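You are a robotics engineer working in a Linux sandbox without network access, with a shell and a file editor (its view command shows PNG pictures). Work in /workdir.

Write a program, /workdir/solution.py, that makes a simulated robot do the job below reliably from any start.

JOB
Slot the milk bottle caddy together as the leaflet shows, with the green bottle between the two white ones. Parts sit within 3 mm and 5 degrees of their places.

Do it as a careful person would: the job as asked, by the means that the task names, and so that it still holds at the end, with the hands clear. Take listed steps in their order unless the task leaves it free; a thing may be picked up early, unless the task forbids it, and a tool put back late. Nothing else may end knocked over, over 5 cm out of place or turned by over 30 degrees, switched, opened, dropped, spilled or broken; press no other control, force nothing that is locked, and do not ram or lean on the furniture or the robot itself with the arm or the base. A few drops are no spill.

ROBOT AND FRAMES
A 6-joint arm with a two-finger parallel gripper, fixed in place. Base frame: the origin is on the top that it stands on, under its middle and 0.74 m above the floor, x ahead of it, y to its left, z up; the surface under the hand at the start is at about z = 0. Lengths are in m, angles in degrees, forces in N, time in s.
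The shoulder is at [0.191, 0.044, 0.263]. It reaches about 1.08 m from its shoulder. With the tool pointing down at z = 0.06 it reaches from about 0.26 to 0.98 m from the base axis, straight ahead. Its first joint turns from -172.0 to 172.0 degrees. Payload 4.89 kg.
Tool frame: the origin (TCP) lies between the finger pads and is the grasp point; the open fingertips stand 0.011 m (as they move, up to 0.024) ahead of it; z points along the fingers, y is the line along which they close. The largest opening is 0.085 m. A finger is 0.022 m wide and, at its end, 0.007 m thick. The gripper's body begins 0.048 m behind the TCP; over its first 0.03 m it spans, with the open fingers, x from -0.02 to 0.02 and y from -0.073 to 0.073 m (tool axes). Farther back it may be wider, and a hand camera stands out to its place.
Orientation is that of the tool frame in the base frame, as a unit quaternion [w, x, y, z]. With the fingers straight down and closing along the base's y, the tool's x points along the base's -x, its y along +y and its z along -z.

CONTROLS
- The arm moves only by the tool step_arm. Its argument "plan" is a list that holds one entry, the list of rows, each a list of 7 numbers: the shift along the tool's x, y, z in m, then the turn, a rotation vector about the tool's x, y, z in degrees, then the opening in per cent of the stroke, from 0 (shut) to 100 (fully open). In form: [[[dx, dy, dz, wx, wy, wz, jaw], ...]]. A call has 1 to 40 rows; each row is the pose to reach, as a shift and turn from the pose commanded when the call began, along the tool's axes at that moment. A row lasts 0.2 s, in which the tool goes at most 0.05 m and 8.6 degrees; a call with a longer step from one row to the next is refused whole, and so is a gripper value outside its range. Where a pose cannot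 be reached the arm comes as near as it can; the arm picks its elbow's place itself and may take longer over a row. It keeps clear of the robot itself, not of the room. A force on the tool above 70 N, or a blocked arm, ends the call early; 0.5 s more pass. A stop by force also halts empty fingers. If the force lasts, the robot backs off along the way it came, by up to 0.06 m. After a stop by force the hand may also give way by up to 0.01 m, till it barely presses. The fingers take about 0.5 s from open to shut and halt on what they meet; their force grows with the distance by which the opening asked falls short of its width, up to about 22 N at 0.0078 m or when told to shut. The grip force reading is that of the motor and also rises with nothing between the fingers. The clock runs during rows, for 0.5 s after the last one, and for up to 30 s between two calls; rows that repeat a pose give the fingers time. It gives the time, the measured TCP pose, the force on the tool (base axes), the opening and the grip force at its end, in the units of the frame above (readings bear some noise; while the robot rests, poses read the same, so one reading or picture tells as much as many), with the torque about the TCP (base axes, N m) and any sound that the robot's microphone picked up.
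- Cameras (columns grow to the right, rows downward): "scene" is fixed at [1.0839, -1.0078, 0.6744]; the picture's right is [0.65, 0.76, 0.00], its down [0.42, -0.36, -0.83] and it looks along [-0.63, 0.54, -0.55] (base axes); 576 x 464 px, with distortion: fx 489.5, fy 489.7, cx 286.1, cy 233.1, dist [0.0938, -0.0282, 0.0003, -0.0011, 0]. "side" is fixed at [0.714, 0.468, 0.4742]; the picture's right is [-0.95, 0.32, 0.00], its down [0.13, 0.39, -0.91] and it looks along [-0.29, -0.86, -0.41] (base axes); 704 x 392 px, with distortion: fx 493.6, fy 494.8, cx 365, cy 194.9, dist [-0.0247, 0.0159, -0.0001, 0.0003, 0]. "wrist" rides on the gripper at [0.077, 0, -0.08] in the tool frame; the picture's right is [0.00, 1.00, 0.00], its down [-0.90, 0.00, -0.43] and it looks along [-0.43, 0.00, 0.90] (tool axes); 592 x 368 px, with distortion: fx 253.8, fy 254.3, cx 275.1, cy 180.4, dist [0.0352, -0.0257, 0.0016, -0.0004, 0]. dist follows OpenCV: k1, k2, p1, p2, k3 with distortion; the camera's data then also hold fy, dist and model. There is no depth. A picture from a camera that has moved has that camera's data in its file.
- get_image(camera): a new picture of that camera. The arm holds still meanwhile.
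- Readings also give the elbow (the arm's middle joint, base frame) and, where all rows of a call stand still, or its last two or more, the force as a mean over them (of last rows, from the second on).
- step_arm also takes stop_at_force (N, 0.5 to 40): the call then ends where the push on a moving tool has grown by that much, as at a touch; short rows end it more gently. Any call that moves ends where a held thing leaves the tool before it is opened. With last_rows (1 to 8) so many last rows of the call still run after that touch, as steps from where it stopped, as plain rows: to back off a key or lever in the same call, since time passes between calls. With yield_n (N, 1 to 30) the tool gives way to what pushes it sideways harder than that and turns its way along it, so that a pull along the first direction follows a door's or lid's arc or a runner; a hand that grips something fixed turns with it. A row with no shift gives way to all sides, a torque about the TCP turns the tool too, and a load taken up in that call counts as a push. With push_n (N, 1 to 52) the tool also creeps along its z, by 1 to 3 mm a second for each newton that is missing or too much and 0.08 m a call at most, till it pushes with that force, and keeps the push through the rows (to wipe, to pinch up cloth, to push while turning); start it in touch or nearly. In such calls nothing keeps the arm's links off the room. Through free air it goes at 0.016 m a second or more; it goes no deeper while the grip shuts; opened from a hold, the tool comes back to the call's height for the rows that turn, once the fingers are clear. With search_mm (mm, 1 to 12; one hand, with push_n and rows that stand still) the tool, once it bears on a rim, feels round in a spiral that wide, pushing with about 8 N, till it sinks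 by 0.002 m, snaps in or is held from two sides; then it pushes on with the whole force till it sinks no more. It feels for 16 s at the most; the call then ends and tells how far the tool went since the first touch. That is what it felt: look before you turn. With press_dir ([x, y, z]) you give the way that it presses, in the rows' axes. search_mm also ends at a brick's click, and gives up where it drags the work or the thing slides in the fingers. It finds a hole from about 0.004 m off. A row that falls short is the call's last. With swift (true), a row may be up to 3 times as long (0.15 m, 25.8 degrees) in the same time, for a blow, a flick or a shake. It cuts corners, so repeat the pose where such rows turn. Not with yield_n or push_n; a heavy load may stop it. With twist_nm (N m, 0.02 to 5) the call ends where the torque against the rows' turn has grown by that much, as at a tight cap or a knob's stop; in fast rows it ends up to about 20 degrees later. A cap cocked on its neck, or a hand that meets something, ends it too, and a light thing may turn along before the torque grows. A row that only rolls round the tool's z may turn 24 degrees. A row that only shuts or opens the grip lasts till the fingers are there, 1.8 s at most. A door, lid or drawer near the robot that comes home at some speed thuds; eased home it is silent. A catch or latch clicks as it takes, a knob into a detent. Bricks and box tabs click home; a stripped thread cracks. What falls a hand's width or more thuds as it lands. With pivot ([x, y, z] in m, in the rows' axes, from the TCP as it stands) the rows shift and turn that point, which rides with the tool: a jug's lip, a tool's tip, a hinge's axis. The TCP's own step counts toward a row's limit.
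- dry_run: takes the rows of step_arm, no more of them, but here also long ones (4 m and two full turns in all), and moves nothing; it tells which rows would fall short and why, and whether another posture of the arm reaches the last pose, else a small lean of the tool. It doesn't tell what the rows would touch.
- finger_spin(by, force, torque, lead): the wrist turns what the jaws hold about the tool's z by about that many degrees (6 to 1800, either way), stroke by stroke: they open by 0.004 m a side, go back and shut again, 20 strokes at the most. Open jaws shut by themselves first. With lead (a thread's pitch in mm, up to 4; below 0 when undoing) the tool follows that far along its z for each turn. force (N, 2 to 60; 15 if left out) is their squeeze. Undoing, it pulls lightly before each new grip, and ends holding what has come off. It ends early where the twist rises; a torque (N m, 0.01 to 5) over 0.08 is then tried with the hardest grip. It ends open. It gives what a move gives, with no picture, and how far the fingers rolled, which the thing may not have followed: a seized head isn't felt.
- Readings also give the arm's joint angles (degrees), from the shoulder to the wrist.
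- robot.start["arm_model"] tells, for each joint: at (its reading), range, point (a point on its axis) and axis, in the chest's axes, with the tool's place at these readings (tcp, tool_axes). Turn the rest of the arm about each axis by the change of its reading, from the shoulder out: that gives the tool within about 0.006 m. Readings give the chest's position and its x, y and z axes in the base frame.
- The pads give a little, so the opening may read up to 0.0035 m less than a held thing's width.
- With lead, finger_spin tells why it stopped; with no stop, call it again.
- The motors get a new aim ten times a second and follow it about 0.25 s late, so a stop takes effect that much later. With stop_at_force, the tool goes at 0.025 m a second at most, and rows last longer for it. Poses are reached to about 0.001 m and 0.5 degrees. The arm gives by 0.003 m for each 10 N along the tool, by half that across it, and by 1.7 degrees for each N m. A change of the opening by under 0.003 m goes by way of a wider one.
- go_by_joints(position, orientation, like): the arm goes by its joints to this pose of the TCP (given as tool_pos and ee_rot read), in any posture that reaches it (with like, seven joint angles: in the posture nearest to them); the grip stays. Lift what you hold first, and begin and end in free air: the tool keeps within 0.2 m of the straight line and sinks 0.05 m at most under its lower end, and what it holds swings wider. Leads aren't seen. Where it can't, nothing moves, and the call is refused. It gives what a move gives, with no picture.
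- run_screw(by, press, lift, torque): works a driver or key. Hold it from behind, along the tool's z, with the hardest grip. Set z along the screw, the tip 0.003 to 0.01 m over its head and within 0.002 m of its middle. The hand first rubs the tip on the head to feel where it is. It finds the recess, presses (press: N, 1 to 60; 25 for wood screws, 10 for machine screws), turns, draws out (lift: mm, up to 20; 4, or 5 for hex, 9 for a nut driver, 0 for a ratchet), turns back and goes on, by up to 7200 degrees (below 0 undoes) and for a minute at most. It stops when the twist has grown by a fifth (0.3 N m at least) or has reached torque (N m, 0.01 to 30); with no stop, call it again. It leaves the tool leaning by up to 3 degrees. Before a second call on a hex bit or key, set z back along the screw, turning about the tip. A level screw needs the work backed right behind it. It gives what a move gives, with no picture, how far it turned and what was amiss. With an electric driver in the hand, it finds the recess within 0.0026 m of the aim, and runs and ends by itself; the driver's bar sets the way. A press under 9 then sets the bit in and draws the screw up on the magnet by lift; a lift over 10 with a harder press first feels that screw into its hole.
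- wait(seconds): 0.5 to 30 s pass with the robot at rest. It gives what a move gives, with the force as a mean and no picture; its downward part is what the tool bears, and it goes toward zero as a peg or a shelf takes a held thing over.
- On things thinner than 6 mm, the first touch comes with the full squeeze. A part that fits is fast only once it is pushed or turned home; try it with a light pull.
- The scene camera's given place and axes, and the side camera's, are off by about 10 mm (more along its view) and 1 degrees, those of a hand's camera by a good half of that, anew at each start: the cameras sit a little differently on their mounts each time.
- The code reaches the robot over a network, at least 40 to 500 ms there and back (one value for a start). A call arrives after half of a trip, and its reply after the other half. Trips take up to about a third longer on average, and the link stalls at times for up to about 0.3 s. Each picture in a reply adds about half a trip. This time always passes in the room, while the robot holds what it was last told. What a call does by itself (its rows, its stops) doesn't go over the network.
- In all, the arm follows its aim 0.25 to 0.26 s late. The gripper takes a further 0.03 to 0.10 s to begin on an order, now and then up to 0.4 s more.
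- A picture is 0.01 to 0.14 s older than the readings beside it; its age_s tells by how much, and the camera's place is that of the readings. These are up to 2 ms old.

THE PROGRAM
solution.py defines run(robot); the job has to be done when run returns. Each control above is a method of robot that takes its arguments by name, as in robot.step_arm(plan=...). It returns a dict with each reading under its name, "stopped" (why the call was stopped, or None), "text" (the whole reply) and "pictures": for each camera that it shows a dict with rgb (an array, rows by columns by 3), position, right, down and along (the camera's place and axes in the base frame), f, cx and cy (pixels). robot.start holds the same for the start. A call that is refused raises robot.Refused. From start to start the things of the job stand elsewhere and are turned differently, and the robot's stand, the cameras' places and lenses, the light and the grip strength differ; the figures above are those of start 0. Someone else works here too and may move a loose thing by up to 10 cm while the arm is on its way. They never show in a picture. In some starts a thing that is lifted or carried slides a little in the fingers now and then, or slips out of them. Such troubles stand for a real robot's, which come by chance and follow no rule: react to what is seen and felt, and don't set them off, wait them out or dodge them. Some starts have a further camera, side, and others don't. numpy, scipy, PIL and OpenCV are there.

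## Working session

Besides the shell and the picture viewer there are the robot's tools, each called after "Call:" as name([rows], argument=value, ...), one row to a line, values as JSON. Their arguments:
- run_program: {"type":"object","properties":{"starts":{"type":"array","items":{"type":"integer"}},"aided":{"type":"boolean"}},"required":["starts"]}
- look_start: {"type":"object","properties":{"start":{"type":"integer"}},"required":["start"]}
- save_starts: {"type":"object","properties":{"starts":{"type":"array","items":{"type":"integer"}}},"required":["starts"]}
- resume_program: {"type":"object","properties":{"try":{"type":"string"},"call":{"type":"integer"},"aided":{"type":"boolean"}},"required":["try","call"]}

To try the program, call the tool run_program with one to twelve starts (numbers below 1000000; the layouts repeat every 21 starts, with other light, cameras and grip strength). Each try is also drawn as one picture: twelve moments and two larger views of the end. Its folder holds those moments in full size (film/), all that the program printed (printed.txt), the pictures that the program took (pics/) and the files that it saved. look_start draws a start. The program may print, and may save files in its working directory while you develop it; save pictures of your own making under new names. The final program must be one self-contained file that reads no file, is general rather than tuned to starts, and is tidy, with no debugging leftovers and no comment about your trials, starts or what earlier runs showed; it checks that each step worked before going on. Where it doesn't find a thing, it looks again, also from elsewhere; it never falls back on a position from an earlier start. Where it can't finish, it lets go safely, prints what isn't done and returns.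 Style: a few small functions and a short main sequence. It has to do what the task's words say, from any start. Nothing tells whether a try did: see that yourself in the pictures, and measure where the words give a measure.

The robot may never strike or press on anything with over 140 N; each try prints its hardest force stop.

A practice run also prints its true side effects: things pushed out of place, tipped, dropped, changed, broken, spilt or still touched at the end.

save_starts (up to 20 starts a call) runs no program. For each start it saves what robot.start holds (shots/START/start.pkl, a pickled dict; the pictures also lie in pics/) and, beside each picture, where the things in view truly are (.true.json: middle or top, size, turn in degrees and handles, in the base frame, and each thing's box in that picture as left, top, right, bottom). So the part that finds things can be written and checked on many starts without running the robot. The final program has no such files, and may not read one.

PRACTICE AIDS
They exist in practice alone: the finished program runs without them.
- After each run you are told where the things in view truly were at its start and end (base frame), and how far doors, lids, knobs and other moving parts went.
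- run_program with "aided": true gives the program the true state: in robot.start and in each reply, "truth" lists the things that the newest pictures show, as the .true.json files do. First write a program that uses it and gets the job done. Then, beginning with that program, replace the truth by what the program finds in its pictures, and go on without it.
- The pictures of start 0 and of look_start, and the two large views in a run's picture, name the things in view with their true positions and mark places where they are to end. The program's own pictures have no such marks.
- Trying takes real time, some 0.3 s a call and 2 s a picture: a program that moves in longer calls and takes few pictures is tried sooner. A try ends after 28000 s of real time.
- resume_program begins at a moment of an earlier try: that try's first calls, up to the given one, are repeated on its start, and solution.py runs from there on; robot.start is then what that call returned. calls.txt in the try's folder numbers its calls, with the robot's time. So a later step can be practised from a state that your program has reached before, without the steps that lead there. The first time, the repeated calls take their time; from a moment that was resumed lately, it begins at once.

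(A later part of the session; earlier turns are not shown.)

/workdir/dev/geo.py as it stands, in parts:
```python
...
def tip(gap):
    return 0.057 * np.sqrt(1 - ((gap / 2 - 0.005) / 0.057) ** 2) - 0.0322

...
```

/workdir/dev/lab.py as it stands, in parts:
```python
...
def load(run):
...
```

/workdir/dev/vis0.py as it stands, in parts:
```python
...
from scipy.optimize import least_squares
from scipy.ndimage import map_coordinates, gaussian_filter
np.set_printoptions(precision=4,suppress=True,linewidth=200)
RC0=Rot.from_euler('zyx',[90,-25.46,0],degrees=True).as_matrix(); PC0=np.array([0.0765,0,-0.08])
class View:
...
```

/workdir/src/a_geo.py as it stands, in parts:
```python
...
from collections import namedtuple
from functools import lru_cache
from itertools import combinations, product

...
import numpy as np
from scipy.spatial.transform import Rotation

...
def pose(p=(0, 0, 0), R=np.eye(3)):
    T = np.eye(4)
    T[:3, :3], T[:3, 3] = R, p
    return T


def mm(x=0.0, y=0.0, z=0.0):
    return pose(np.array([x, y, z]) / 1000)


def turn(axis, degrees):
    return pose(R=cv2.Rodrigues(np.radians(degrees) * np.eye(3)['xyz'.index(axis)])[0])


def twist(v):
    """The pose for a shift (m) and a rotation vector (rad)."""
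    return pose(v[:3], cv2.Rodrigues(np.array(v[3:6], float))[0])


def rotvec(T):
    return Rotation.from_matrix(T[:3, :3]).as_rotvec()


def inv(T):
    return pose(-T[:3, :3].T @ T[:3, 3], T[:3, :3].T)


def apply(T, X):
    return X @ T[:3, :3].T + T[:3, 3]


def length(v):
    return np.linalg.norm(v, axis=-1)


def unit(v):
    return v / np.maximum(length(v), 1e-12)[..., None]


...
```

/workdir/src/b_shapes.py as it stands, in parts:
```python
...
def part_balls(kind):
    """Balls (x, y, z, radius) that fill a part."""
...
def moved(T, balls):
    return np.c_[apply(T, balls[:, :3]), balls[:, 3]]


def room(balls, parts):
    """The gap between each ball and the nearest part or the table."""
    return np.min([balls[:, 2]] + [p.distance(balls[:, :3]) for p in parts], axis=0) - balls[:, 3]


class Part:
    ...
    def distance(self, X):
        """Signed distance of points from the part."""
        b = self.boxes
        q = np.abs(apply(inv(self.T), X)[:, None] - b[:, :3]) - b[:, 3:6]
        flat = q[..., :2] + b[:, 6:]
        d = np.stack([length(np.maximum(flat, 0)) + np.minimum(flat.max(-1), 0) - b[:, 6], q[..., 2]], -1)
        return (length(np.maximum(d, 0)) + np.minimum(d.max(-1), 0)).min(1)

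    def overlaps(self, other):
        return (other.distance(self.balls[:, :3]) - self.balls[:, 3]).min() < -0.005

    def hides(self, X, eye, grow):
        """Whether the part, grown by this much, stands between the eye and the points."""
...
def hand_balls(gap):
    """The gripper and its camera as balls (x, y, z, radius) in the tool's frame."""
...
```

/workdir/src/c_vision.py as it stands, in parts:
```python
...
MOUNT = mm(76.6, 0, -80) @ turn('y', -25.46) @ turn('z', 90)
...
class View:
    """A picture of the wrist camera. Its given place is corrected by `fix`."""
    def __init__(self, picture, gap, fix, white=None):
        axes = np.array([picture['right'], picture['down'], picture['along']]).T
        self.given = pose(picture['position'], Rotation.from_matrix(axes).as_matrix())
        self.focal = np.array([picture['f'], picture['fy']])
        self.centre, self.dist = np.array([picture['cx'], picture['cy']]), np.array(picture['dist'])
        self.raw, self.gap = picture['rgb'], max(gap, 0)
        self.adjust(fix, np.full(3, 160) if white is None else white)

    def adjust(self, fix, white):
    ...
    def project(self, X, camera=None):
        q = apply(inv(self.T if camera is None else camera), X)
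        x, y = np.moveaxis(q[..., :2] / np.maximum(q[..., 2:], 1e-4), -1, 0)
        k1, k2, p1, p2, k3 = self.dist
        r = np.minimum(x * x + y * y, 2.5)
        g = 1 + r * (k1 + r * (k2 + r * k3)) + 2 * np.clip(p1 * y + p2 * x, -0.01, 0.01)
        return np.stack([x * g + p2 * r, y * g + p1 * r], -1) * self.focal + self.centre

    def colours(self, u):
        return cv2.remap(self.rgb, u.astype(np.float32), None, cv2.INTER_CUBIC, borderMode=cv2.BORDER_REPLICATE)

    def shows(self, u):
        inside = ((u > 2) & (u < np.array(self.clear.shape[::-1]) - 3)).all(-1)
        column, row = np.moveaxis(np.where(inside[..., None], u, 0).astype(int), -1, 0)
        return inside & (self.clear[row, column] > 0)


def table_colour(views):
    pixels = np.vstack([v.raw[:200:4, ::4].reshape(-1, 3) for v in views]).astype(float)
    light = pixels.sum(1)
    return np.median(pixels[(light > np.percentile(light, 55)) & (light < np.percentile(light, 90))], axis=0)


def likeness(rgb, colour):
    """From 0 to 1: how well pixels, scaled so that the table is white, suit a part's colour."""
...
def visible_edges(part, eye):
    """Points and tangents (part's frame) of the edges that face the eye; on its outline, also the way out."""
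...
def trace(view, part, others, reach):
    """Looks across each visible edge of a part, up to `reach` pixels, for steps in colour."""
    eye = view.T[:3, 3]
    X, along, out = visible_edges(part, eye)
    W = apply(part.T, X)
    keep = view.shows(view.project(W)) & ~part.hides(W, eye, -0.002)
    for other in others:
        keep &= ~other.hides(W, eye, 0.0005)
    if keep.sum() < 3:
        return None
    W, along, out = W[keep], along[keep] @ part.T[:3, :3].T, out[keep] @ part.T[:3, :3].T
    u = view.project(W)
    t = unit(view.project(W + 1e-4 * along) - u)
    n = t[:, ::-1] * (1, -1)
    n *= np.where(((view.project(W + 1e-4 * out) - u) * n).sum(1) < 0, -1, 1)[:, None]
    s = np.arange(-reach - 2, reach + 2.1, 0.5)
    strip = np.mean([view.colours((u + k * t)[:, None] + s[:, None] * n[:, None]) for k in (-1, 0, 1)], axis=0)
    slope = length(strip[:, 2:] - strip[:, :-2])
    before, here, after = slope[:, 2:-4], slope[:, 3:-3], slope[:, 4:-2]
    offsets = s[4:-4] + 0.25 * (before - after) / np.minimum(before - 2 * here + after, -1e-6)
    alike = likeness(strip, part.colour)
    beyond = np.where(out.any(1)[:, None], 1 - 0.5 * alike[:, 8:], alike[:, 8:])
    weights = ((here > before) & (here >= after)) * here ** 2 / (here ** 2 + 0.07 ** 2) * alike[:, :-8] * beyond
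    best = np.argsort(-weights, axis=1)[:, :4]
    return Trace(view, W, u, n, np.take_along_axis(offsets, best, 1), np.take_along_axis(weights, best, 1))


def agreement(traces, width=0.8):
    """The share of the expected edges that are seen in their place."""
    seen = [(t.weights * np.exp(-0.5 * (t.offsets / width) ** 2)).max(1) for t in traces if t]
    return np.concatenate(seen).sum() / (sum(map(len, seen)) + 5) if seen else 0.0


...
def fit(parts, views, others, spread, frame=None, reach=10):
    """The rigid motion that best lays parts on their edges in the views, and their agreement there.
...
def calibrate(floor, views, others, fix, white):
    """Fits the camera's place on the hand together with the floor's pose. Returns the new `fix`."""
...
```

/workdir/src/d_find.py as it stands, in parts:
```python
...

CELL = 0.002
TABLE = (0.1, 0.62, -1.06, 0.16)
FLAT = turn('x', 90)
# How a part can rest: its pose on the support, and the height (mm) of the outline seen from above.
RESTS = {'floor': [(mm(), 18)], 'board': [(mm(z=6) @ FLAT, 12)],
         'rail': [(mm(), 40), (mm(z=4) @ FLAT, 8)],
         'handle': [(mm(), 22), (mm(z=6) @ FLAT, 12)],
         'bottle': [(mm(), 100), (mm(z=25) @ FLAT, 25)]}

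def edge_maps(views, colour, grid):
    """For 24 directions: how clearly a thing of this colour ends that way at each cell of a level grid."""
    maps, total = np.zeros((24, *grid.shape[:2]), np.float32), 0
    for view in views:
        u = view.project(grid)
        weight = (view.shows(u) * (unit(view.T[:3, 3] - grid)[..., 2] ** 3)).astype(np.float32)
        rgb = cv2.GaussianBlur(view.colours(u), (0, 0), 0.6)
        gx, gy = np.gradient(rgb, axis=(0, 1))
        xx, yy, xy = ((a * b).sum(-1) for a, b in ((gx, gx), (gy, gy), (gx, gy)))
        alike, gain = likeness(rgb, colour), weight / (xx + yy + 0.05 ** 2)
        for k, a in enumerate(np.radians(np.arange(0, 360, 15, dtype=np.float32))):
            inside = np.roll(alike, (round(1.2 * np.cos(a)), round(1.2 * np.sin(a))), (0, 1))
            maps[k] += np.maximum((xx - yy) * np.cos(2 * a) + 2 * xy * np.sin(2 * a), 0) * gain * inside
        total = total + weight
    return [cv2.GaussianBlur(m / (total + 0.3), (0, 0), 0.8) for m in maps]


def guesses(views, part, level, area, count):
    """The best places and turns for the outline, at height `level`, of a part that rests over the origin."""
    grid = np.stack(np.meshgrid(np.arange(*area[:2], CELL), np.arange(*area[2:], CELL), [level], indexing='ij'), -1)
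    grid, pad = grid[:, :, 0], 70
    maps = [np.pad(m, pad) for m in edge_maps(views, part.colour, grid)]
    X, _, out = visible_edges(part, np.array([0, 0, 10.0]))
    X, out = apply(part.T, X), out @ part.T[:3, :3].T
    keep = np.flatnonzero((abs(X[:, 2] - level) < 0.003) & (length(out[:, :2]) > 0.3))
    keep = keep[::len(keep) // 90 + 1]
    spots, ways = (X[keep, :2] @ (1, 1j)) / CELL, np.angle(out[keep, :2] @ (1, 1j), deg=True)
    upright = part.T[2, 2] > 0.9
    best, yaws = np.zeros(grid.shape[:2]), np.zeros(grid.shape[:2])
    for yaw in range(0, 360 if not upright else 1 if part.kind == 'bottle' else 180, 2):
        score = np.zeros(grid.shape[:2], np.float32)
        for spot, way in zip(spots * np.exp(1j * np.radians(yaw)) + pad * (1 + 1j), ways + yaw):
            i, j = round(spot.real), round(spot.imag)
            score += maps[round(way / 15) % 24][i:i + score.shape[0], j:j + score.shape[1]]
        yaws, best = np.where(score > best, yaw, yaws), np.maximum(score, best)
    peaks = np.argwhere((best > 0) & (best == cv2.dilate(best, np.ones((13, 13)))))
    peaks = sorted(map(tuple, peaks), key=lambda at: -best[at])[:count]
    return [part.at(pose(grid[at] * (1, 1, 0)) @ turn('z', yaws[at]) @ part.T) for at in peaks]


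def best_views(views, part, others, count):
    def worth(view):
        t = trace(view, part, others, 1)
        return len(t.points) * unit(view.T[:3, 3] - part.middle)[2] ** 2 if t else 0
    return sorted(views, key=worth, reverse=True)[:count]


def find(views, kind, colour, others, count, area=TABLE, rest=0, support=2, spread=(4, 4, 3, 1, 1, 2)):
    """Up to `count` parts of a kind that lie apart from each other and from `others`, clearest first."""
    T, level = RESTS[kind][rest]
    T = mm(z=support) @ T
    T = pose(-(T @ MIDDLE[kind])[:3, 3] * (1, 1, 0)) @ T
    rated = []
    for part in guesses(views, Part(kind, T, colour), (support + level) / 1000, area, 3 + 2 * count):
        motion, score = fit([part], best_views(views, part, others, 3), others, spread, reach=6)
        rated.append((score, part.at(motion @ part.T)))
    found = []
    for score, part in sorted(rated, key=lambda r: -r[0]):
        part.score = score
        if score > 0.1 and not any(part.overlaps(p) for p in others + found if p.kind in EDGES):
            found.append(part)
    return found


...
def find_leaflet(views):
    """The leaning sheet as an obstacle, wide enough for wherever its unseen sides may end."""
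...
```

```bash
cd /workdir && python3 - <<'E'
s=open('src/d_find.py').read()
s=s.replace('''def find(views, kind, colour, others, count, area=TABLE, rest=0, support=2, spread=(4, 4, 3, 1, 1, 2)):
    """Up to `count` parts of a kind that lie apart from each other and from `others`, clearest first."""
    T, level = RESTS[kind][rest]
    T = mm(z=support) @ T
    T = pose(-(T @ MIDDLE[kind])[:3, 3] * (1, 1, 0)) @ T
    rated = []
    for part in guesses(views, Part(kind, T, colour), (support + level) / 1000, area, 3 + 2 * count):
        motion, score = fit([part], best_views(views, part, others, 3), others, spread, reach=6)
        rated.append((score, part.at(motion @ part.T)))
    found = []
    for score, part in sorted(rated, key=lambda r: -r[0]):
        part.score = score
        if score > 0.1 and not any(part.overlaps(p) for p in others + found if p.kind in EDGES):
            found.append(part)
    return found
''','''def resting(views, kind, colour, area=TABLE, rests=1, supports=(2,)):
    """Guesses at where parts of a kind rest, on supports of these heights (mm)."""
    parts = []
    for (T, level), support in product(RESTS[kind][:rests], supports):
        T = pose(-(T @ MIDDLE[kind])[:3, 3] * (1, 1, 0)) @ mm(z=support) @ T
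        parts += guesses(views, Part(kind, T, colour), (support + level) / 1000, area, 6)
    return parts


def confirmed(parts, views, others, spread=(4, 4, 3, 1, 1, 2)):
    """Those guesses that the pictures bear out and that lie apart from all else, fitted, the clearest first."""
    rated, found = [], []
    for part in parts:
        motion, score = fit([part], best_views(views, part, others, 3), others, spread)
        rated.append((score, part.at(motion @ part.T)))
    for score, part in sorted(rated, key=lambda r: -r[0]):
        if score > SEEN and not any(part.overlaps(p) for p in others + found if p.kind in EDGES):
            found.append(part)
    return found


def bare_table(views, parts):
    """A test for points: does the plain table top lie under them, and no tray?"""
    grid = level_grid(TABLE, 0, 0.004)
    shades, under = [], np.min([p.distance(grid.reshape(-1, 3)) for p in parts], axis=0) < 0.012
    for view in views:
        u = view.project(grid)
        hidden = np.any([p.hides(grid.reshape(-1, 3), view.T[:3, 3], 0.003) for p in parts], axis=0)
        rgb = view.colours(u)
        shade = cv2.erode(rgb.min(-1) * (1 - likeness(rgb, 'oak')), np.ones((3, 3)))
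        shades.append(np.ma.array(shade, mask=~view.shows(u) | hidden.reshape(shade.shape)))
    bare = (np.ma.median(np.ma.array(shades), axis=0).filled(0) > 0.55) | under.reshape(grid.shape[:2])
    return lambda X: map_coordinates(bare, (X - grid[0, 0])[:, :2].T / 0.004, order=0).all()
''')
s=s.replace('''    grid = np.stack(np.meshgrid(np.arange(*area[:2], CELL), np.arange(*area[2:], CELL), [level], indexing='ij'), -1)
    grid, pad = grid[:, :, 0], 70
''','''    grid, pad = level_grid(area, level, CELL), 70
''')
s=s.replace('''def edge_maps(''','''def level_grid(area, level, cell):
    x, y = np.meshgrid(np.arange(*area[:2], cell), np.arange(*area[2:], cell), indexing='ij')
    return np.dstack([x, y, np.full_like(x, level)])


def edge_maps(''')
s=s.replace("CELL = 0.002\n","CELL = 0.002\nSEEN = 0.3\n")
open('src/d_find.py','w').write(s)
s=open('src/a_geo.py').read()
s=s.replace("from scipy.spatial","from scipy.ndimage import map_coordinates\nfrom scipy.sparse.csgraph import dijkstra\nfrom scipy.spatial")
open('src/a_geo.py','w').write(s)
E
cat > src/e_ways.py <<'E'
# ---------------------------------------------------------------- ways for the arm

SHOULDER = np.array([0.06, 0, 0.263])
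WIDTH = {'floor': 0.013, 'board': 0.036, 'rail': 0.008, 'handle': 0.013, 'bottle': 0.035}


class Trouble(Exception):
    """A step went wrong and may be tried again."""


class Stuck(Exception):
    """The job cannot be finished."""


def tool(yaw, lean):
    """The fingers pointing down; a positive lean raises the camera's side."""
    return turn('z', yaw) @ turn('y', 180 + lean)


def sight(target, yaw, lean, distance):
    """The tool's pose that shows a point in the middle of the camera's free view."""
    return pose(target) @ tool(yaw, lean) @ pose((0, 0, -distance)) @ turn('y', 10) @ pose(-MOUNT[:3, 3])


def arm(T):
    """Wrist and forearm as balls, the hand's heading unwound, and the margin to the joints' limits."""
    z = T[:3, 2]
    wrist = T[:3, 3] - 0.242 * z - SHOULDER
    first = np.arctan2(wrist[1], wrist[0]) - np.arcsin(min(1, 0.134 / np.hypot(*wrist[:2])))
    across = np.array([-np.sin(first), np.cos(first), 0])
    back = unit(np.cross(across, z))
    bend = wrist + 0.1 * back
    fore = bend - 0.127 * across
    reach = length(fore)
    along = (0.425 ** 2 - 0.392 ** 2 + reach ** 2) / (2 * reach)
    elbow = (along * fore + np.sqrt(max(0, 0.425 ** 2 - along ** 2)) * np.cross(fore, across)) / reach
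    links = np.vstack([np.linspace(wrist - 0.015 * back, bend + 0.015 * back, 4),
                       np.linspace(bend, fore - 0.02 * across, 4), np.linspace(fore, elbow, 8)]) + SHOULDER
    last = -np.degrees(np.arctan2(back @ T[:3, 1], back @ T[:3, 0]))
    rough = np.degrees(first) - last
    heading = rough + (np.degrees(np.arctan2(-T[0, 1], T[1, 1])) - rough + 180) % 360 - 180
    margin = min((173 - abs(last)) / 10, (0.812 - reach) / 0.015, (reach - 0.15) / 0.05,
                 (0.94 - abs(across @ z)) / 0.1, (length((T[:3, 3] - SHOULDER)[:2]) - 0.22) / 0.04)
    return np.c_[links, np.full(len(links), 0.043)], heading, margin


def slack(poses, gap, parts, held=None, gripping=False):
    """For each pose, the clearance as a share of what is wanted: 1 is ample, 0 touches."""
    hand, balls, margins = hand_balls(round(max(gap, 0), 3)), [], []
    finger = (hand[:, 3] < 0.0085) & gripping
    if held:
        hand = np.vstack([hand, moved(held.T, part_balls(held.kind))])
        finger = np.r_[finger, np.zeros(len(hand) - len(finger), bool)]
    for T in poses:
        links, _, margin = arm(T)
        balls.append(np.vstack([moved(T, hand) + np.outer(finger, (0, 0, 0.003, 0)), links]))
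        margins.append(margin)
    wanted = np.r_[np.where(finger, 0.004, 0.015), np.full(len(links), 0.04)]
    return np.minimum(margins, (room(np.vstack(balls), parts).reshape(len(poses), -1) / wanted).min(1))


def blend(A, B):
    """The poses from A (0) to B (1), turning the way that the last joint can, and the angle between them."""
    a, b = arm(A)[1], arm(B)[1]
    start, end = turn('z', -a) @ pose(R=A[:3, :3]), turn('z', -b) @ pose(R=B[:3, :3])
    tilt = np.r_[0, 0, 0, rotvec(inv(start) @ end)]

    def at(s):
        return pose(A[:3, 3] + s * (B - A)[:3, 3]) @ turn('z', a + s * (b - a)) @ start @ twist(s * tilt)
    return at, abs(b - a) + np.degrees(length(tilt))


def between(A, B, step, degrees):
    at, angle = blend(A, B)
    count = int(max(length((B - A)[:3, 3]) / step, angle / degrees)) + 1
    return [at((i + 1) / count) for i in range(count)]


def route(A, B, gap, parts, held):
    """The corners of a short way from A to B that keeps clear of the parts."""
    at, rng = blend(A, B)[0], np.random.default_rng(0)
    corners = [mm(z=z) @ T for T in (A, B) for z in (25, 60, 110, 170)]
    for s, r, inward, up in rng.uniform((0, -0.3, -0.08, 0), (1, 1.3, 0.2, 0.2), (60, 4)):
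        p = at(s)[:3, 3]
        corners.append(pose(p - inward * unit(p * (1, 1, 0)) + (0, 0, up), at(np.clip(r, 0, 1))[:3, :3]))
    corners = [A, B] + [T for T, s in zip(corners, slack(corners, gap, parts, held)) if s > 0.5]
    least = min(0.15, slack([A], gap, parts, held)[0] - 0.02)
    places = np.array([np.r_[T[:3, 3], 0.003 * arm(T)[1], 0.17 * T[:3, 2]] for T in corners])
    cost, checked = length(places[:, None] - places) + 0.05, set()
    for _ in range(400):
        total, before = dijkstra(cost, indices=0, return_predecessors=True)
        way = [1]
        while way[0]:
            way.insert(0, before[way[0]])
        legs = set(zip(way, way[1:])) - checked
        if not legs:
            break
        for i, j in legs:
            s = slack(between(corners[i], corners[j], 0.015, 4), gap, parts, held)
            cost[i, j] += 0.5 * (np.maximum(1 - s, 0) ** 2).sum() + 1000 * (s.min() < least)
        checked |= legs
    if legs or total[1] > 1000:
        raise Trouble('the arm has no clear way')
    return [corners[i] for i in way[1:]]


@lru_cache(None)
def grasps(kind):
    """Poses of the tool in a part's frame, each with a small cost."""
    def tips(place, yaw, lean):
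        return place @ tool(yaw, lean) @ pose((0, 0, -tip(WIDTH[kind])))

    if kind == 'board':
        return [(abs(lean) / 500, tips(turn('z', face) @ mm(0, 11 * abs(np.sin(np.radians(lean))) - 4.5, 113)
                                       @ turn('x', -90), -90, lean)) for face in (0, 180) for lean in (0, -20, 45)]
    if kind == 'bottle':
        return [(lean / 300, tips(mm(z=94), yaw, lean) @ mm(z=10)) for yaw in range(0, 360, 15) for lean in (0, 15, 30)]
    if kind == 'floor':
        return [(0, tips(mm(x, 0, 9), yaw, 0)) for x in (-30, 30) for yaw in (90, -90)]
    return [(abs(x) / 150 + abs(lean - 12) / 150, tips(mm(x, 0, 23 if kind == 'rail' else 9), yaw, lean))
            for x in (0, -25, 25) for yaw in (0, 180) for lean in (12, 0, 25)]


class Planner:
    """Rates ways to move a part among the other things."""

    def __init__(self, part, others):
        self.part, self.others, self.rated = part, others, {}

    def ease(self, T):
        key = (T.round(4) + 0.0).tobytes()
        if key not in self.rated:
            gap = WIDTH[self.part.kind] + 0.016
            upright = T[2, 2] < -0.6
            self.rated[key] = min(1, *slack([T, mm(z=40) @ T], gap, self.others, gripping=True)) if upright else -9
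        return self.rated[key]

    def best_goal(self, grasp, goals, hand):
        heading = arm(hand)[1]
        return max(((self.ease(T @ grasp) - abs(arm(T @ grasp)[1] - heading) / 5000, T) for T in goals),
                   key=lambda option: option[0])

    def best_move(self, start, goals):
        """The rating, grasp and goal of the best single move from a pose to one of the goals."""
        options = [(-9, None, None)]
        for cost, grasp in grasps(self.part.kind):
            ease = self.ease(start @ grasp)
            if ease > 0 and ease - cost > max(o[0] for o in options):
                rating, goal = self.best_goal(grasp, goals, start @ grasp)
                options.append((rating + ease - max(ease, self.ease(goal @ grasp)) - cost, grasp, goal))
        return max(options, key=lambda option: option[0])


E
cat > src/f_hand.py <<'E'
# ---------------------------------------------------------------- the hand

class Hand:
    def __init__(self, robot):
        self.robot, self.reply, self.opening = robot, robot.start, 0.085
        self.bias, self.fix, self.white = np.eye(4), np.eye(4), None

    @property
    def T(self):
        w, x, y, z = self.reply['ee_rot']
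        return pose(self.reply['tool_pos'], Rotation.from_quat([x, y, z, w]).as_matrix()) @ self.bias

    @property
    def gap(self):
        return self.reply['finger_gap']

    def look(self):
        """A new view. The camera's given place also corrects the reading of the tool's pose."""
        view = View(self.robot.get_image(camera='wrist')['pictures']['wrist'], self.gap, self.fix, self.white)
        self.bias = self.bias @ inv(self.T) @ view.given @ inv(MOUNT)
        return view

    def follow(self, path, **options):
        """Moves through the poses. Returns why it was stopped, if it was."""
        while path:
            steps = [inv(self.T) @ T for T in path[:40]]
            rows = [[*S[:3, 3].tolist(), *np.degrees(rotvec(S)).tolist(), self.opening / 0.00085] for S in steps]
            rows = list(takewhile(lambda row: length(row[3:6]) < 150, rows))
            self.reply, path = self.robot.step_arm(plan=[rows], **options), path[len(rows):]
            if self.reply['stopped']:
                return self.reply['stopped']
        return None

    def move(self, T, step=0.015):
        stopped = self.follow(between(self.T, T, step, 6))
        if stopped:
            raise Trouble(stopped)

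    def feel(self, T, force):
        """Moves slowly towards a pose until something resists."""
        return self.follow(between(self.T, T, 0.002, 1), stop_at_force=force)

    def settle(self, T, points):
        """Repeats a move until these points, which ride with the tool, are right over their places."""
        for attempt in range(8):
            if length((apply(self.T, points) - apply(T, points))[:, :2]).max() < 0.0005 + 0.00005 * attempt \
                    and abs(self.T[2, 3] - T[2, 3]) < 0.0015:
                break
            self.move(T, 0.008)

    def open(self, opening):
        self.opening = min(opening, 0.085)
        self.follow([self.T] * 2)

    def grips(self, kind):
        return self.opening == 0 and abs(self.gap - WIDTH[kind]) < 0.004


E
cat > src/g_job.py <<'E'
# ---------------------------------------------------------------- the job

# The leaflet's steps after the floor: the part, its colour and its seats on the floor.
STEPS = [('board', 'walnut', [mm(x, 0, 6) @ turn('z', 90) for x in (-99, 99)]),
         ('rail', 'white', [mm(0, y, 30) for y in (-33.5, 33.5)]),
         ('bottle', 'white', [mm(x, 0, 6) for x in (-60, 60)]),
         ('bottle', 'green', [mm(z=6)]),
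         ('handle', 'oak', [mm(z=127)])]
# For each kind (mm): how far over its seat it is carried and lined up, and how high it may stay when in.
Entry = namedtuple('Entry', 'hover lined_up seated points')
ENTRY = {'board': Entry(40, 15, 4, [(-25, 0, 0), (25, 0, 0)]), 'rail': Entry(85, 44, 6, [(-99, 0, 0), (99, 0, 0)]),
         'bottle': Entry(85, 17, 5, [(0, 0, 0)]), 'handle': Entry(50, 29, 4, [(-99, 0, 0), (99, 0, 0)])}
NUDGES = [(0, 0), (0, 0), (1.3, 0), (-1.3, 0), (0, 1.3), (0, -1.3), (2.5, 0), (-2.5, 0), (0, 2.5), (0, -2.5)]
# Points on the table, with the yaw, lean and distance from which the survey looks at them.
SURVEY = [((0.34, -0.78, 0), 35, 0, 0.42), ((0.44, -0.68, 0), 35, 0, 0.42), ((0.2, -0.62, 0), 0, 30, 0.5),
          ((0.41, -0.48, 0), 0, 0, 0.42), ((0.2, -0.42, 0), 0, 30, 0.5), ((0.31, -0.28, 0), 0, 0, 0.42),
          ((0.42, -0.16, 0), 0, 0, 0.42), ((0.34, -0.02, 0), 0, 0, 0.42)]
FLAT_SPREAD = (4, 4, 0.3, 0.03, 0.03, 2)


def alike_poses(kind, T):
    return [T @ turn('z', yaw) for yaw in range(0, 360, 15 if kind == 'bottle' else 180)]


def misfit(part, T):
    """How far (m) a part's farthest point is from where it would be in a pose, or in one just like it."""
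    X = part_balls(part.kind)[:, :3]
    return min(length(apply(part.T, X) - apply(U, X)).max() for U in alike_poses(part.kind, T))


class Job:
    def __init__(self, robot):
        self.hand = Hand(robot)
        self.caddy, self.loose, self.blocks, self.views = [], [], [], []
        self.leaflets = [Part('leaflet', mm(280, y, 0) @ turn('z', 90) @ turn('x', -30)) for y in (-400, -700)]
        self.held = self.grasp = None

    @property
    def floor(self):
        return self.caddy[0]

    def things(self, *but):
        return [p for p in self.caddy + self.loose + self.blocks + self.leaflets if p not in but]

    def carried(self):
        """The held part in the tool's frame."""
        return self.held and self.held.at(inv(self.grasp))

    def check_grip(self):
        if self.held:
            self.held.T = self.hand.T @ inv(self.grasp)
            if not self.hand.grips(self.held.kind):
                raise Trouble(f'the {self.held.kind} slipped out of the fingers')

    def move(self, T, step=0.015):
        self.hand.move(T, step)
        self.check_grip()

    def go(self, T):
        for corner in route(self.hand.T, T, self.hand.gap, self.things(self.held), self.carried()):
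            self.move(corner, 0.03)

    def look(self):
        view = self.hand.look()
        self.check_grip()
        view.held = [self.held.at(self.held.T)] if self.held else []
        return view

    def look_from(self, poses):
        """A view from the first of these poses that has room."""
        ease = slack(poses, self.hand.gap, self.things(self.held), self.carried())
        self.go(poses[np.minimum(ease, 1).argmax()])
        return self.look()

    def look_around(self, place, yaws, distance):
        """Views of a place from several sides; with something in the hand, from several spots."""
        views = []
        for yaw in yaws:
            if self.held:
                poses = [pose(place + (0, 0, up), self.hand.T[:3, :3]) @ mm(-40, yaw * 1.5) for up in (0.22, 0.28)]
            else:
                poses = [sight(place, yaw + aside, lean, distance + farther) for farther in (0, 0.06)
                         for aside in (0, 20, -20, 45, -45) for lean in (20, 5, -15)]
            views.append(self.look_from(poses))
        return views

    # ---- finding everything

    def scan(self):
        if self.hand.T[2, 3] < 0.3:
            self.go(self.hand.T + mm(z=320) - mm(z=self.hand.T[2, 3] * 1000))
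        stations = SURVEY if self.hand.T[1, 3] < -0.4 else SURVEY[::-1]
        self.views = [self.look_from([sight(*station)]) for station in stations]

    def note_leaflet(self, views):
        leaflet = find_leaflet(views)
        if leaflet:
            self.leaflets = [leaflet]

    def measure_camera(self):
        """Finds the floor and measures the camera's place on it. False if the views do not agree."""
        self.scan()
        self.hand.white = table_colour(self.views)
        for view in self.views:
            view.adjust(self.hand.fix, self.hand.white)
        self.note_leaflet(self.views)
        guessed = resting(self.views, 'floor', 'walnut')
        self.caddy = confirmed(guessed, self.views, self.leaflets, (6, 6, 12, 0.1, 0.1, 2))[:1]
        if not self.caddy:
            return False
        self.floor.T[2, 3] = 0
        near = self.look_around(self.floor.T[:3, 3] + (0, 0, 0.02), (60, -20, -100, -190), 0.25)
        self.views += near
        self.hand.fix = calibrate(self.floor, self.views, self.leaflets, self.hand.fix, self.hand.white)
        self.note_leaflet(self.views)
        return min(agreement([trace(view, self.floor, self.leaflets, 2)]) for view in near) > SEEN

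    def survey(self):
        if not any(self.measure_camera() for _ in range(3)):
            raise Stuck("the caddy's floor was not found")
        for kind, colour, seats in STEPS:
            self.loose += confirmed(resting(self.views, kind, colour), self.views, self.things())[:len(seats)]
        self.blocks = [Part('blocks', p.T) for p in self.loose if p.kind == 'rail']

    def search(self, part, hints=()):
        """Finds a part that is not where it was thought to be: close by, else on the whole table."""
        x, y, _ = part.middle
        others = self.things(part, self.held, *(self.caddy if part is self.floor else []))
        for area in ((x - 0.2, x + 0.2, y - 0.2, y + 0.2), TABLE):
            if area is TABLE and not self.held:
                self.scan()
                views = self.views
            else:
                views = self.look_around(np.array([x, y, 0.03]), (60, 0, -60), 0.33)
            guessed = resting(views, part.kind, part.colour, area, rests=2, supports=(2, 18))
            found = confirmed([part.at(T) for T in hints] + guessed, views, others, (5, 5, 6, 5, 5, 3))
            if found:
                return found[0].T
        raise Stuck(f'a {part.colour} {part.kind} was not found')

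    def shift_caddy(self, motion):
        for part in self.caddy:
            part.T = motion @ part.T

    def refit_caddy(self, views, spread=FLAT_SPREAD):
        frame = [p for p in self.caddy if p.colour == 'walnut']
        motion, score = fit(frame, views, self.things(self.held, *frame), spread)
        if score > SEEN:
            self.shift_caddy(motion)
        return score > SEEN

    def refit(self, part, views, spread):
        motion, score = fit([part], views, self.things(part), spread)
        if score > SEEN:
            part.T = motion @ part.T
        return score > SEEN

    def refit_held(self, view, spread):
        """Measures how the part sits between the pads, where it can slide and swing."""
        closing = self.hand.T[:3, 1]
        level = unit(np.cross(closing, (0, 0, 1)))
        frame = pose(apply(self.hand.T, np.array([0, 0, 0.015])), np.array([level, closing, np.cross(level, closing)]).T)
        view = copy(view)
        view.held = []
        motion, score = fit([self.held], [view], self.things(self.held), spread, frame, reach=16)
        if score > SEEN:
            self.held.T = motion @ self.held.T
            self.grasp = inv(self.held.T) @ self.hand.T

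    def look_aside(self, part, hover):
        """A view from beside the hover pose, where most of a part shows past the hand and what it holds."""
        lens = self.hand.look() if not self.views else self.views[-1]
        across, ahead = hover[:3, 1], np.cross(hover[:3, 1], (0, 0, 1))

        def shown(T):
            camera = T @ MOUNT @ self.hand.fix
            X = apply(part.T, visible_edges(part, camera[:3, 3])[0])
            u = lens.project(X, camera)
            blocking = self.things(part, self.held) + ([self.held.at(T @ inv(self.grasp))] if self.held else [])
            hidden = np.any([p.hides(X, camera[:3, 3], 0) for p in blocking], axis=0)
            return (lens.shows(u) & (u[:, 1] < 200) & ~hidden).sum() / length(camera[:3, 3] - part.middle) ** 0.5

        poses = [pose((a * across + b * ahead + (0, 0, up)) / 1000) @ hover
                 for a in (-110, -60, 60, 110) for b in (-70, 0, 70) for up in (20, 70)]
        return self.look_from(sorted(poses, key=shown, reverse=True))

    # ---- moving one part

    def stages(self, part):
        """Places to lay a board down, on the floor, to take it with another grip."""
        poses = [mm(x, 0, 24) @ turn('z', yaw) @ FLAT @ mm(z=-55) for x in (0, -50, 50) for yaw in range(0, 360, 30)]
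        clear = self.things(part, self.floor)
        return [S for S in poses if part.kind == 'board' and room(part.at(self.floor.T @ S).balls, clear).min() > 0.015]

    def plan(self, part, seats):
        """The grasp for a part, and the poses on the floor where that grasp may take it."""
        planner = Planner(part, self.things(part))
        seats = [S for seat in seats for S in alike_poses(part.kind, seat)]
        goals = [self.floor.T @ S for S in seats]
        rating, grasp, _ = planner.best_move(part.T, goals)
        options = [(rating, grasp, seats)]
        for S in self.stages(part) if rating < 0.6 else []:
            first, grasp, _ = planner.best_move(part.T, [self.floor.T @ S])
            second = planner.best_move(self.floor.T @ S, goals)[0]
            options.append((first + second - 1.2 - length(S[:2, 3] + 0.055 * S[:2, 2]), grasp, [S]))
        rating, grasp, goals = max(options, key=lambda option: option[0])
        if rating < 0:
            raise Stuck(f'the hand has no room to take the {part.colour} {part.kind}')
        return grasp, goals

    def pick(self, part, grasp):
        hand = self.hand
        hand.open(WIDTH[part.kind] + 0.016)
        hover = mm(z=45) @ part.T @ grasp
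        views = [self.look_aside(part, hover), self.look_from([hover])]
        spread = (3, 3, 2, 1, 1, 0.01 if part.kind == 'bottle' else 2)
        if not self.refit(part, views, spread) or agreement([trace(views[1], part, self.things(part), 2)]) < 0.7 * SEEN:
            raise Trouble(f'the {part.kind} is not where it was')
        T = part.T @ grasp
        hand.settle(mm(z=22) @ T, np.array([(0, 0, 0.02)]))
        hand.feel(T, 4)
        if hand.T[2, 3] - T[2, 3] > 0.005:
            raise Trouble(f'the fingers met something beside the {part.kind}')
        hand.open(0)
        if not hand.grips(part.kind):
            raise Trouble(f'the fingers missed the {part.kind}')
        # Closing centres the part between the pads.
        taken = inv(part.T) @ hand.T
        offset = inv(taken) @ grasp
        self.held, self.grasp, self.taken_from = part, taken @ twist([0, offset[1, 3], 0, rotvec(offset)[0], 0, rotvec(offset)[2]]), part.T
        self.refit_held(self.look(), (1.5, 0.3, 0.3, 0.2, 0.3, 0.3))

    def hover_over(self, goals, height):
        """Carries the held part over the best of these poses on the floor, and checks where the floor is."""
        for _ in range(3):
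            planner = Planner(self.held, self.things(self.held))
            rating, T = planner.best_goal(self.grasp, [self.floor.T @ S for S in goals], self.hand.T)
            if rating < 0:
                break
            goal, hover = inv(self.floor.T) @ T, mm(z=height) @ T @ self.grasp
            views = [self.look_aside(self.floor, hover), self.look_from([hover])]
            self.refit_held(views[1], self.slide())
            if self.refit_caddy(views):
                return goal
            found = self.search(self.floor)
            self.shift_caddy(min(alike_poses('floor', found), key=lambda T: length(rotvec(inv(T) @ self.floor.T)))
                             @ inv(self.floor.T))
        raise Trouble(f'the {self.held.kind} cannot be brought over its place')

    def slide(self):
        return {'board': (3, 0.4, 3, 0.5, 5, 0.5), 'bottle': (2, 0.4, 3, 1, 3, 0.01)}.get(
            self.held.kind, (1.5, 0.3, 3, 0.3, 1, 0.3))

    def lower(self, goal, entry):
        """Lines the held part up and lowers it; where it lands on a rim, tries again a little aside."""
        hand, part = self.hand, self.held
        for nudge in NUDGES:
            self.move(mm(z=entry.lined_up) @ self.floor.T @ goal @ self.grasp, 0.008)
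            view = self.look()
            self.refit_held(view, self.slide())
            self.refit_caddy([view], np.divide(FLAT_SPREAD, 4))
            T = self.floor.T @ mm(*nudge) @ goal @ self.grasp
            hand.settle(mm(z=entry.lined_up) @ T, apply(inv(self.grasp), np.divide(entry.points, 1000)))
            hand.feel(mm(z=-4) @ T, 8)
            self.check_grip()
            if hand.T[2, 3] - T[2, 3] < entry.seated / 1000:
                return
            self.move(mm(z=entry.lined_up) @ T + pose(np.r_[(hand.T - T)[:2, 3], 0]) - np.eye(4), 0.005)
        raise Trouble(f'the {part.kind} does not go in')

    def release(self):
        """Lets go and rises clear of the part."""
        part, self.held = self.held, None
        self.hand.open(min(self.hand.gap, WIDTH[part.kind]) + 0.012)
        self.hand.move(mm(z=45) @ self.hand.T, 0.008)

    def place(self, part, goals):
        lying = abs(goals[0][2, 2]) < 0.5
        entry = Entry(35, 9, 4, [(0, 0, 55)]) if lying else ENTRY[part.kind]
        self.move(mm(z=30) @ self.hand.T, 0.008)
        goal = self.hover_over(goals, entry.hover)
        self.lower(goal, entry)
        part.T = self.floor.T @ goal
        self.release()
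        if not lying:
            views = [self.look(), self.look_aside(part, self.hand.T)]
            self.refit_caddy(views)
            part.T = self.floor.T @ goal
            if not self.refit(part, views, (1.5, 1.5, 6, 2, 2, 0.01 if part.kind == 'bottle' else 1)):
                raise Trouble(f'the {part.kind} is not seen in its seat')

    def let_go(self):
        """Frees the hand: what it still holds goes back to where it came from."""
        if self.held and self.hand.grips(self.held.kind):
            T = self.taken_from @ self.grasp
            self.go(mm(z=30) @ T)
            self.hand.feel(mm(z=-4) @ T, 5)
            self.release()
        elif self.held:
            self.release()
        else:
            self.hand.open(max(self.hand.gap + 0.008, self.hand.opening))
            self.hand.move(mm(z=30) @ self.hand.T, 0.008)

    def assemble(self, kind, colour, seats):
        """Puts one part into one of the seats, and returns the seats that are left."""
        parts = [p for p in self.loose if (p.kind, p.colour) == (kind, colour)]
        if not parts:
            parts = [Part(kind, self.floor.T, colour)]
            parts[0].T = self.search(parts[0])
            self.loose += parts
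        part = min(parts, key=lambda p: length(p.middle - self.floor.middle))
        for _ in range(10):
            for seat in seats:
                if misfit(part, self.floor.T @ seat) < 0.0028:
                    part.T = self.floor.T @ seat
                    self.loose.remove(part)
                    self.caddy.append(part)
                    return [S for S in seats if S is not seat]
            before = part.T
            try:
                grasp, goals = self.plan(part, seats)
                self.pick(part, grasp)
                self.place(part, goals)
            except Trouble as why:
                print(f'Trying again: {why}.')
                self.let_go()
                part.T = self.search(part, [before] + [self.floor.T @ S for S in seats])
        raise Stuck(f'the {colour} {kind} did not go into its seat')


def run(robot):
    job = Job(robot)
    job.survey()
    for kind, colour, seats in STEPS:
        while seats:
            seats = job.assemble(kind, colour, seats)
    job.hand.move(mm(z=60) @ job.hand.T)
    print('The caddy is together.')
E
python3 - <<'E'
s=open('/workdir/src/a_geo.py').read()
s=s.replace("from itertools import combinations, product","from itertools import combinations, product, takewhile").replace("from functools","from copy import copy\nfrom functools")
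open('/workdir/src/a_geo.py','w').write(s)
s=open('/workdir/src/c_vision.py').read()
s=s.replace("self.raw, self.gap = picture['rgb'], max(gap, 0)","self.raw, self.gap, self.held = picture['rgb'], max(gap, 0), []")
s=s.replace("    for other in others:\n","    for other in others + view.held:\n")
open('/workdir/src/c_vision.py','w').write(s)
E
cat > /tmp/t7.py <<'E'
exec(open('/workdir/dev/lab.py').read())
import json
class R: start={'ee_rot':[0,0,1,0],'tool_pos':[.4,-.4,.3],'finger_gap':.085}
def layout(s):
    th={}
    for f in glob.glob(f'/workdir/shots/{s}/pics/*.true.json'):
        for t in json.load(open(f))['things']: th[(t['name'],tuple(t['centre']))]=t
    P=[p for p in map(from_truth,th.values()) if p]
    for p in P:
        if p.kind=='leaflet' and s: p.T=p.T@mm(0,-3,-3)@turn('x',6)
    return P
if __name__=='__main__':
  for s in eval(sys.argv[1]):
    P=layout(s); j=Job(R); j.caddy=[p for p in P if p.kind=='floor']; j.leaflets=[p for p in P if p.kind=='leaflet']; j.loose=[p for p in P if p.kind not in('floor','leaflet')]
    j.blocks=[Part('blocks',p.T) for p in j.loose if p.kind=='rail']; H=sight(*SURVEY[3]); out=[]; t0=time.time()
    def go(T,gap,held=None,part=None):
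        global H
        try: w=route(H,T,gap,j.things(part),held); m=min(slack(between(a,b,.015,4),gap,j.things(part),held).min() for a,b in zip([H]+w,w))
        except Trouble: w=[]; m=-9
        H=T; return f'{m:.1f}/{len(w)}'
    try:
      for kind,col,seats in STEPS:
        while seats:
            part=min([p for p in j.loose if (p.kind,p.colour)==(kind,col)],key=lambda p:length(p.middle-j.floor.middle))
            while True:
                G,goals=j.plan(part,seats); pl=Planner(part,j.things(part)); a=pl.ease(part.T@G); b,T=pl.best_goal(G,[j.floor.T@S for S in goals],part.T@G)
                r1=go(mm(z=45)@part.T@G,WIDTH[kind]+.016); H=mm(z=30)@part.T@G
                ly=abs(T[2,2])<.5
                r2=go(mm(z=35 if ly else ENTRY[kind].hover)@T@G,WIDTH[kind],part.at(inv(G)),part); H=mm(z=45)@T@G; part.T=T
                out.append(f'{kind[:2]}{"~" if ly else ""} {a:.1f},{b:.1f} [{r1} {r2}]')
                if not ly: break
            seat=min(seats,key=lambda S:misfit(part,j.floor.T@S)); seats=[S for S in seats if S is not seat]; j.loose.remove(part); j.caddy.append(part)
    except (Stuck,ValueError) as e: out.append(str(e))
    print(s,len(P),round(time.time()-t0),' | '.join(out))
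E
export OMP_NUM_THREADS=1; python3 /tmp/t7.py "[0,1]+list(range(3,11))" > /tmp/o1 2>&1 & python3 /tmp/t7.py "range(11,20)" > /tmp/o2 2>&1; wait; cat /tmp/o1 /tmp/o2
```

```text
0 10 29 bo~ 0.9,1.0 [1.6/1 1.5/2] | bo 1.0,1.0 [1.7/1 1.3/2] | bo 0.8,1.0 [0.8/3 0.8/2] | ra 1.0,1.0 [1.2/2 0.8/1] | ra 1.0,1.0 [1.7/1 0.8/2] | bo 1.0,1.0 [1.6/1 0.5/1] | bo 1.0,1.0 [1.2/1 0.5/2] | bo 1.0,1.0 [1.3/1 1.1/1] | ha 1.0,1.0 [1.5/1 0.9/2]
1 10 28 bo~ 1.0,1.0 [2.4/1 1.7/1] | bo 1.0,1.0 [2.5/1 1.3/2] | bo~ 1.0,1.0 [1.2/2 1.3/2] | bo 1.0,1.0 [1.0/1 1.0/2] | ra 1.0,1.0 [1.0/2 0.8/1] | ra 1.0,1.0 [1.6/1 0.8/2] | bo 1.0,1.0 [1.0/2 0.5/2] | bo 1.0,1.0 [1.1/1 0.5/2] | bo 1.0,1.0 [1.1/2 1.1/2] | ha 1.0,1.0 [1.1/1 1.3/2]
3 9 20 bo 1.0,1.0 [2.3/1 1.0/2] | bo 1.0,1.0 [0.9/2 1.4/2] | ra 1.0,1.0 [1.2/2 0.8/2] | ra 1.0,1.0 [0.9/2 0.8/1] | bo 1.0,1.0 [1.7/1 0.5/2] | bo 1.0,1.0 [1.8/1 0.5/2] | bo 1.0,1.0 [1.1/1 1.1/1] | ha 1.0,1.0 [1.2/1 1.0/1]
4 10 25 bo~ 1.0,1.0 [1.7/1 1.4/1] | bo 1.0,1.0 [1.1/1 1.0/2] | bo~ 1.0,1.0 [1.6/2 1.9/1] | bo 1.0,1.0 [2.6/1 1.3/2] | ra 1.0,1.0 [1.2/2 0.8/1] | ra 1.0,1.0 [1.7/1 0.8/2] | bo 1.0,1.0 [1.6/1 0.5/1] | bo 1.0,1.0 [1.2/1 0.5/2] | bo 1.0,1.0 [1.0/1 1.0/1] | ha 1.0,1.0 [0.9/1 0.8/1]
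5 10 4 bo~ 1.0,1.0 [1.9/1 1.7/2] | bo 1.0,1.0 [1.4/1 1.3/2] | the hand has no room to take the walnut board
6 10 3 bo~ 1.0,1.0 [2.6/1 1.7/1] | bo 1.0,1.0 [2.4/1 1.3/2] | the hand has no room to take the walnut board
7 10 33 bo~ 1.0,1.0 [2.6/1 1.4/1] | bo 1.0,1.0 [2.5/1 1.3/2] | bo~ 1.0,1.0 [1.3/2 2.1/2] | bo 1.0,1.0 [2.5/1 1.3/2] | ra 1.0,1.0 [1.2/2 0.8/2] | ra 1.0,1.0 [1.9/2 0.8/2] | bo 1.0,1.0 [1.7/1 0.5/2] | bo 1.0,1.0 [1.1/2 0.5/2] | bo 1.0,1.0 [1.0/1 1.0/2] | ha 1.0,1.0 [1.7/2 1.7/2]
8 10 4 bo~ 1.0,1.0 [2.6/1 1.3/2] | bo 1.0,1.0 [2.3/1 1.3/2] | the hand has no room to take the walnut board
9 9 21 bo 1.0,1.0 [2.4/1 1.3/2] | bo 1.0,1.0 [1.5/2 1.1/2] | ra 1.0,1.0 [0.6/1 0.8/2] | ra 1.0,1.0 [1.7/1 0.8/1] | bo 1.0,1.0 [1.2/2 0.5/2] | bo 1.0,1.0 [1.6/1 0.5/2] | bo 1.0,1.0 [1.3/1 1.2/2] | ha 1.0,1.0 [1.2/1 0.7/1]
10 9 23 bo 1.0,1.0 [2.4/1 1.2/2] | bo 1.0,1.0 [1.3/2 0.8/2] | ra 1.0,1.0 [1.2/2 0.8/3] | ra 1.0,1.0 [1.3/2 0.8/2] | bo 1.0,1.0 [1.7/1 0.5/2] | bo 1.0,1.0 [1.0/2 0.5/1] | bo 1.0,1.0 [1.3/1 0.9/2] | ha 1.0,1.0 [1.0/2 1.7/2]
11 10 32 bo~ 1.0,1.0 [2.6/1 1.5/1] | bo 1.0,1.0 [2.5/1 1.3/2] | bo~ 1.0,1.0 [1.6/2 1.3/2] | bo 1.0,1.0 [2.5/1 1.3/2] | ra 1.0,1.0 [1.2/2 0.8/2] | ra 1.0,1.0 [1.9/2 0.8/2] | bo 1.0,1.0 [1.2/1 0.5/3] | bo 1.0,1.0 [1.0/2 0.5/2] | bo 1.0,1.0 [1.1/2 1.1/2] | ha 1.0,1.0 [1.0/2 1.1/2]
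12 10 35 bo~ 1.0,1.0 [2.6/1 1.6/1] | bo 1.0,1.0 [2.5/1 1.3/2] | bo~ 1.0,1.0 [1.4/2 0.7/2] | bo 1.0,1.0 [2.5/1 1.3/2] | ra 1.0,1.0 [1.0/2 0.8/3] | ra 1.0,1.0 [1.6/2 0.8/2] | bo 1.0,1.0 [1.3/1 0.5/2] | bo 1.0,1.0 [1.0/2 0.5/1] | bo 1.0,1.0 [1.0/1 1.0/2] | ha 1.0,1.0 [0.9/1 1.0/2]
13 9 25 bo 1.0,1.0 [2.4/1 1.0/2] | bo 1.0,1.0 [1.5/2 1.0/2] | ra 1.0,1.0 [0.9/2 0.8/2] | ra 1.0,1.0 [0.9/2 0.8/2] | bo 1.0,1.0 [1.7/1 0.5/1] | bo 1.0,1.0 [1.4/1 0.5/2] | bo 1.0,1.0 [1.0/2 0.8/1] | ha 1.0,1.0 [1.0/2 1.4/2]
14 10 29 bo~ 1.0,1.0 [1.7/1 1.5/1] | bo 1.0,1.0 [2.5/1 1.3/2] | bo~ 1.0,1.0 [1.6/2 1.0/2] | bo 1.0,1.0 [2.5/1 1.3/2] | ra 1.0,1.0 [1.2/2 0.8/1] | ra 1.0,1.0 [1.6/1 0.8/2] | bo 1.0,1.0 [1.5/1 0.5/2] | bo 1.0,1.0 [1.6/1 0.5/3] | bo 1.0,1.0 [0.8/2 1.1/2] | ha 1.0,1.0 [1.2/2 1.6/2]
15 10 22 bo~ 1.0,1.0 [1.7/1 1.6/1] | bo 1.0,1.0 [2.5/1 1.3/2] | bo~ 1.0,1.0 [1.1/2 1.0/1] | bo 1.0,1.0 [2.2/1 1.3/2] | ra 1.0,1.0 [1.2/2 0.8/2] | ra 1.0,1.0 [1.7/1 0.8/1] | bo 1.0,1.0 [1.7/1 0.5/2] | bo 1.0,1.0 [1.7/1 0.5/1] | bo 1.0,1.0 [1.3/1 1.1/1] | ha 1.0,1.0 [0.8/1 1.2/2]
16 10 24 bo~ 1.0,1.0 [2.6/1 1.0/1] | bo 1.0,1.0 [2.5/1 1.3/2] | bo~ 1.0,1.0 [1.5/2 1.7/2] | bo 1.0,1.0 [2.5/1 1.3/2] | ra 1.0,1.0 [1.2/2 0.8/1] | ra 1.0,1.0 [1.7/1 0.8/2] | bo 1.0,1.0 [1.2/1 0.5/2] | bo 1.0,1.0 [1.2/1 0.5/2] | bo 1.0,1.0 [1.1/1 0.9/1] | ha 1.0,1.0 [1.2/1 0.8/1]
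17 10 30 bo~ 1.0,1.0 [2.6/1 1.5/1] | bo 1.0,1.0 [1.6/1 1.3/2] | bo~ 1.0,1.0 [1.6/2 1.8/1] | bo 1.0,1.0 [1.6/1 1.3/2] | ra 1.0,1.0 [0.7/1 0.8/1] | ra 1.0,1.0 [1.2/1 0.8/2] | bo 1.0,1.0 [1.6/1 0.5/2] | bo 1.0,1.0 [1.5/1 0.5/3] | bo 1.0,1.0 [1.1/2 1.0/2] | ha 1.0,1.0 [1.0/2 1.7/2]
18 10 24 bo~ 1.0,1.0 [1.9/1 1.8/1] | bo 1.0,1.0 [2.5/1 1.1/2] | bo~ 1.0,1.0 [1.1/2 1.1/1] | bo 1.0,1.0 [2.5/1 1.3/2] | ra 1.0,1.0 [1.1/2 0.8/1] | ra 1.0,1.0 [1.7/1 0.8/2] | bo 1.0,1.0 [1.8/1 0.5/2] | bo 1.0,1.0 [0.9/2 0.5/1] | bo 1.0,1.0 [1.1/1 1.1/2] | ha 1.0,1.0 [1.0/1 1.4/2]
19 9 18 bo 1.0,1.0 [2.5/1 0.9/2] | bo 0.9,1.0 [1.0/2 1.0/2] | ra 1.0,1.0 [1.2/2 0.8/2] | ra 1.0,1.0 [1.6/1 0.8/1] | bo 1.0,1.0 [1.7/1 0.5/2] | bo 1.0,1.0 [1.6/1 0.5/1] | bo 1.0,1.0 [1.0/1 1.0/1] | ha 1.0,1.0 [1.1/1 0.9/2]
```

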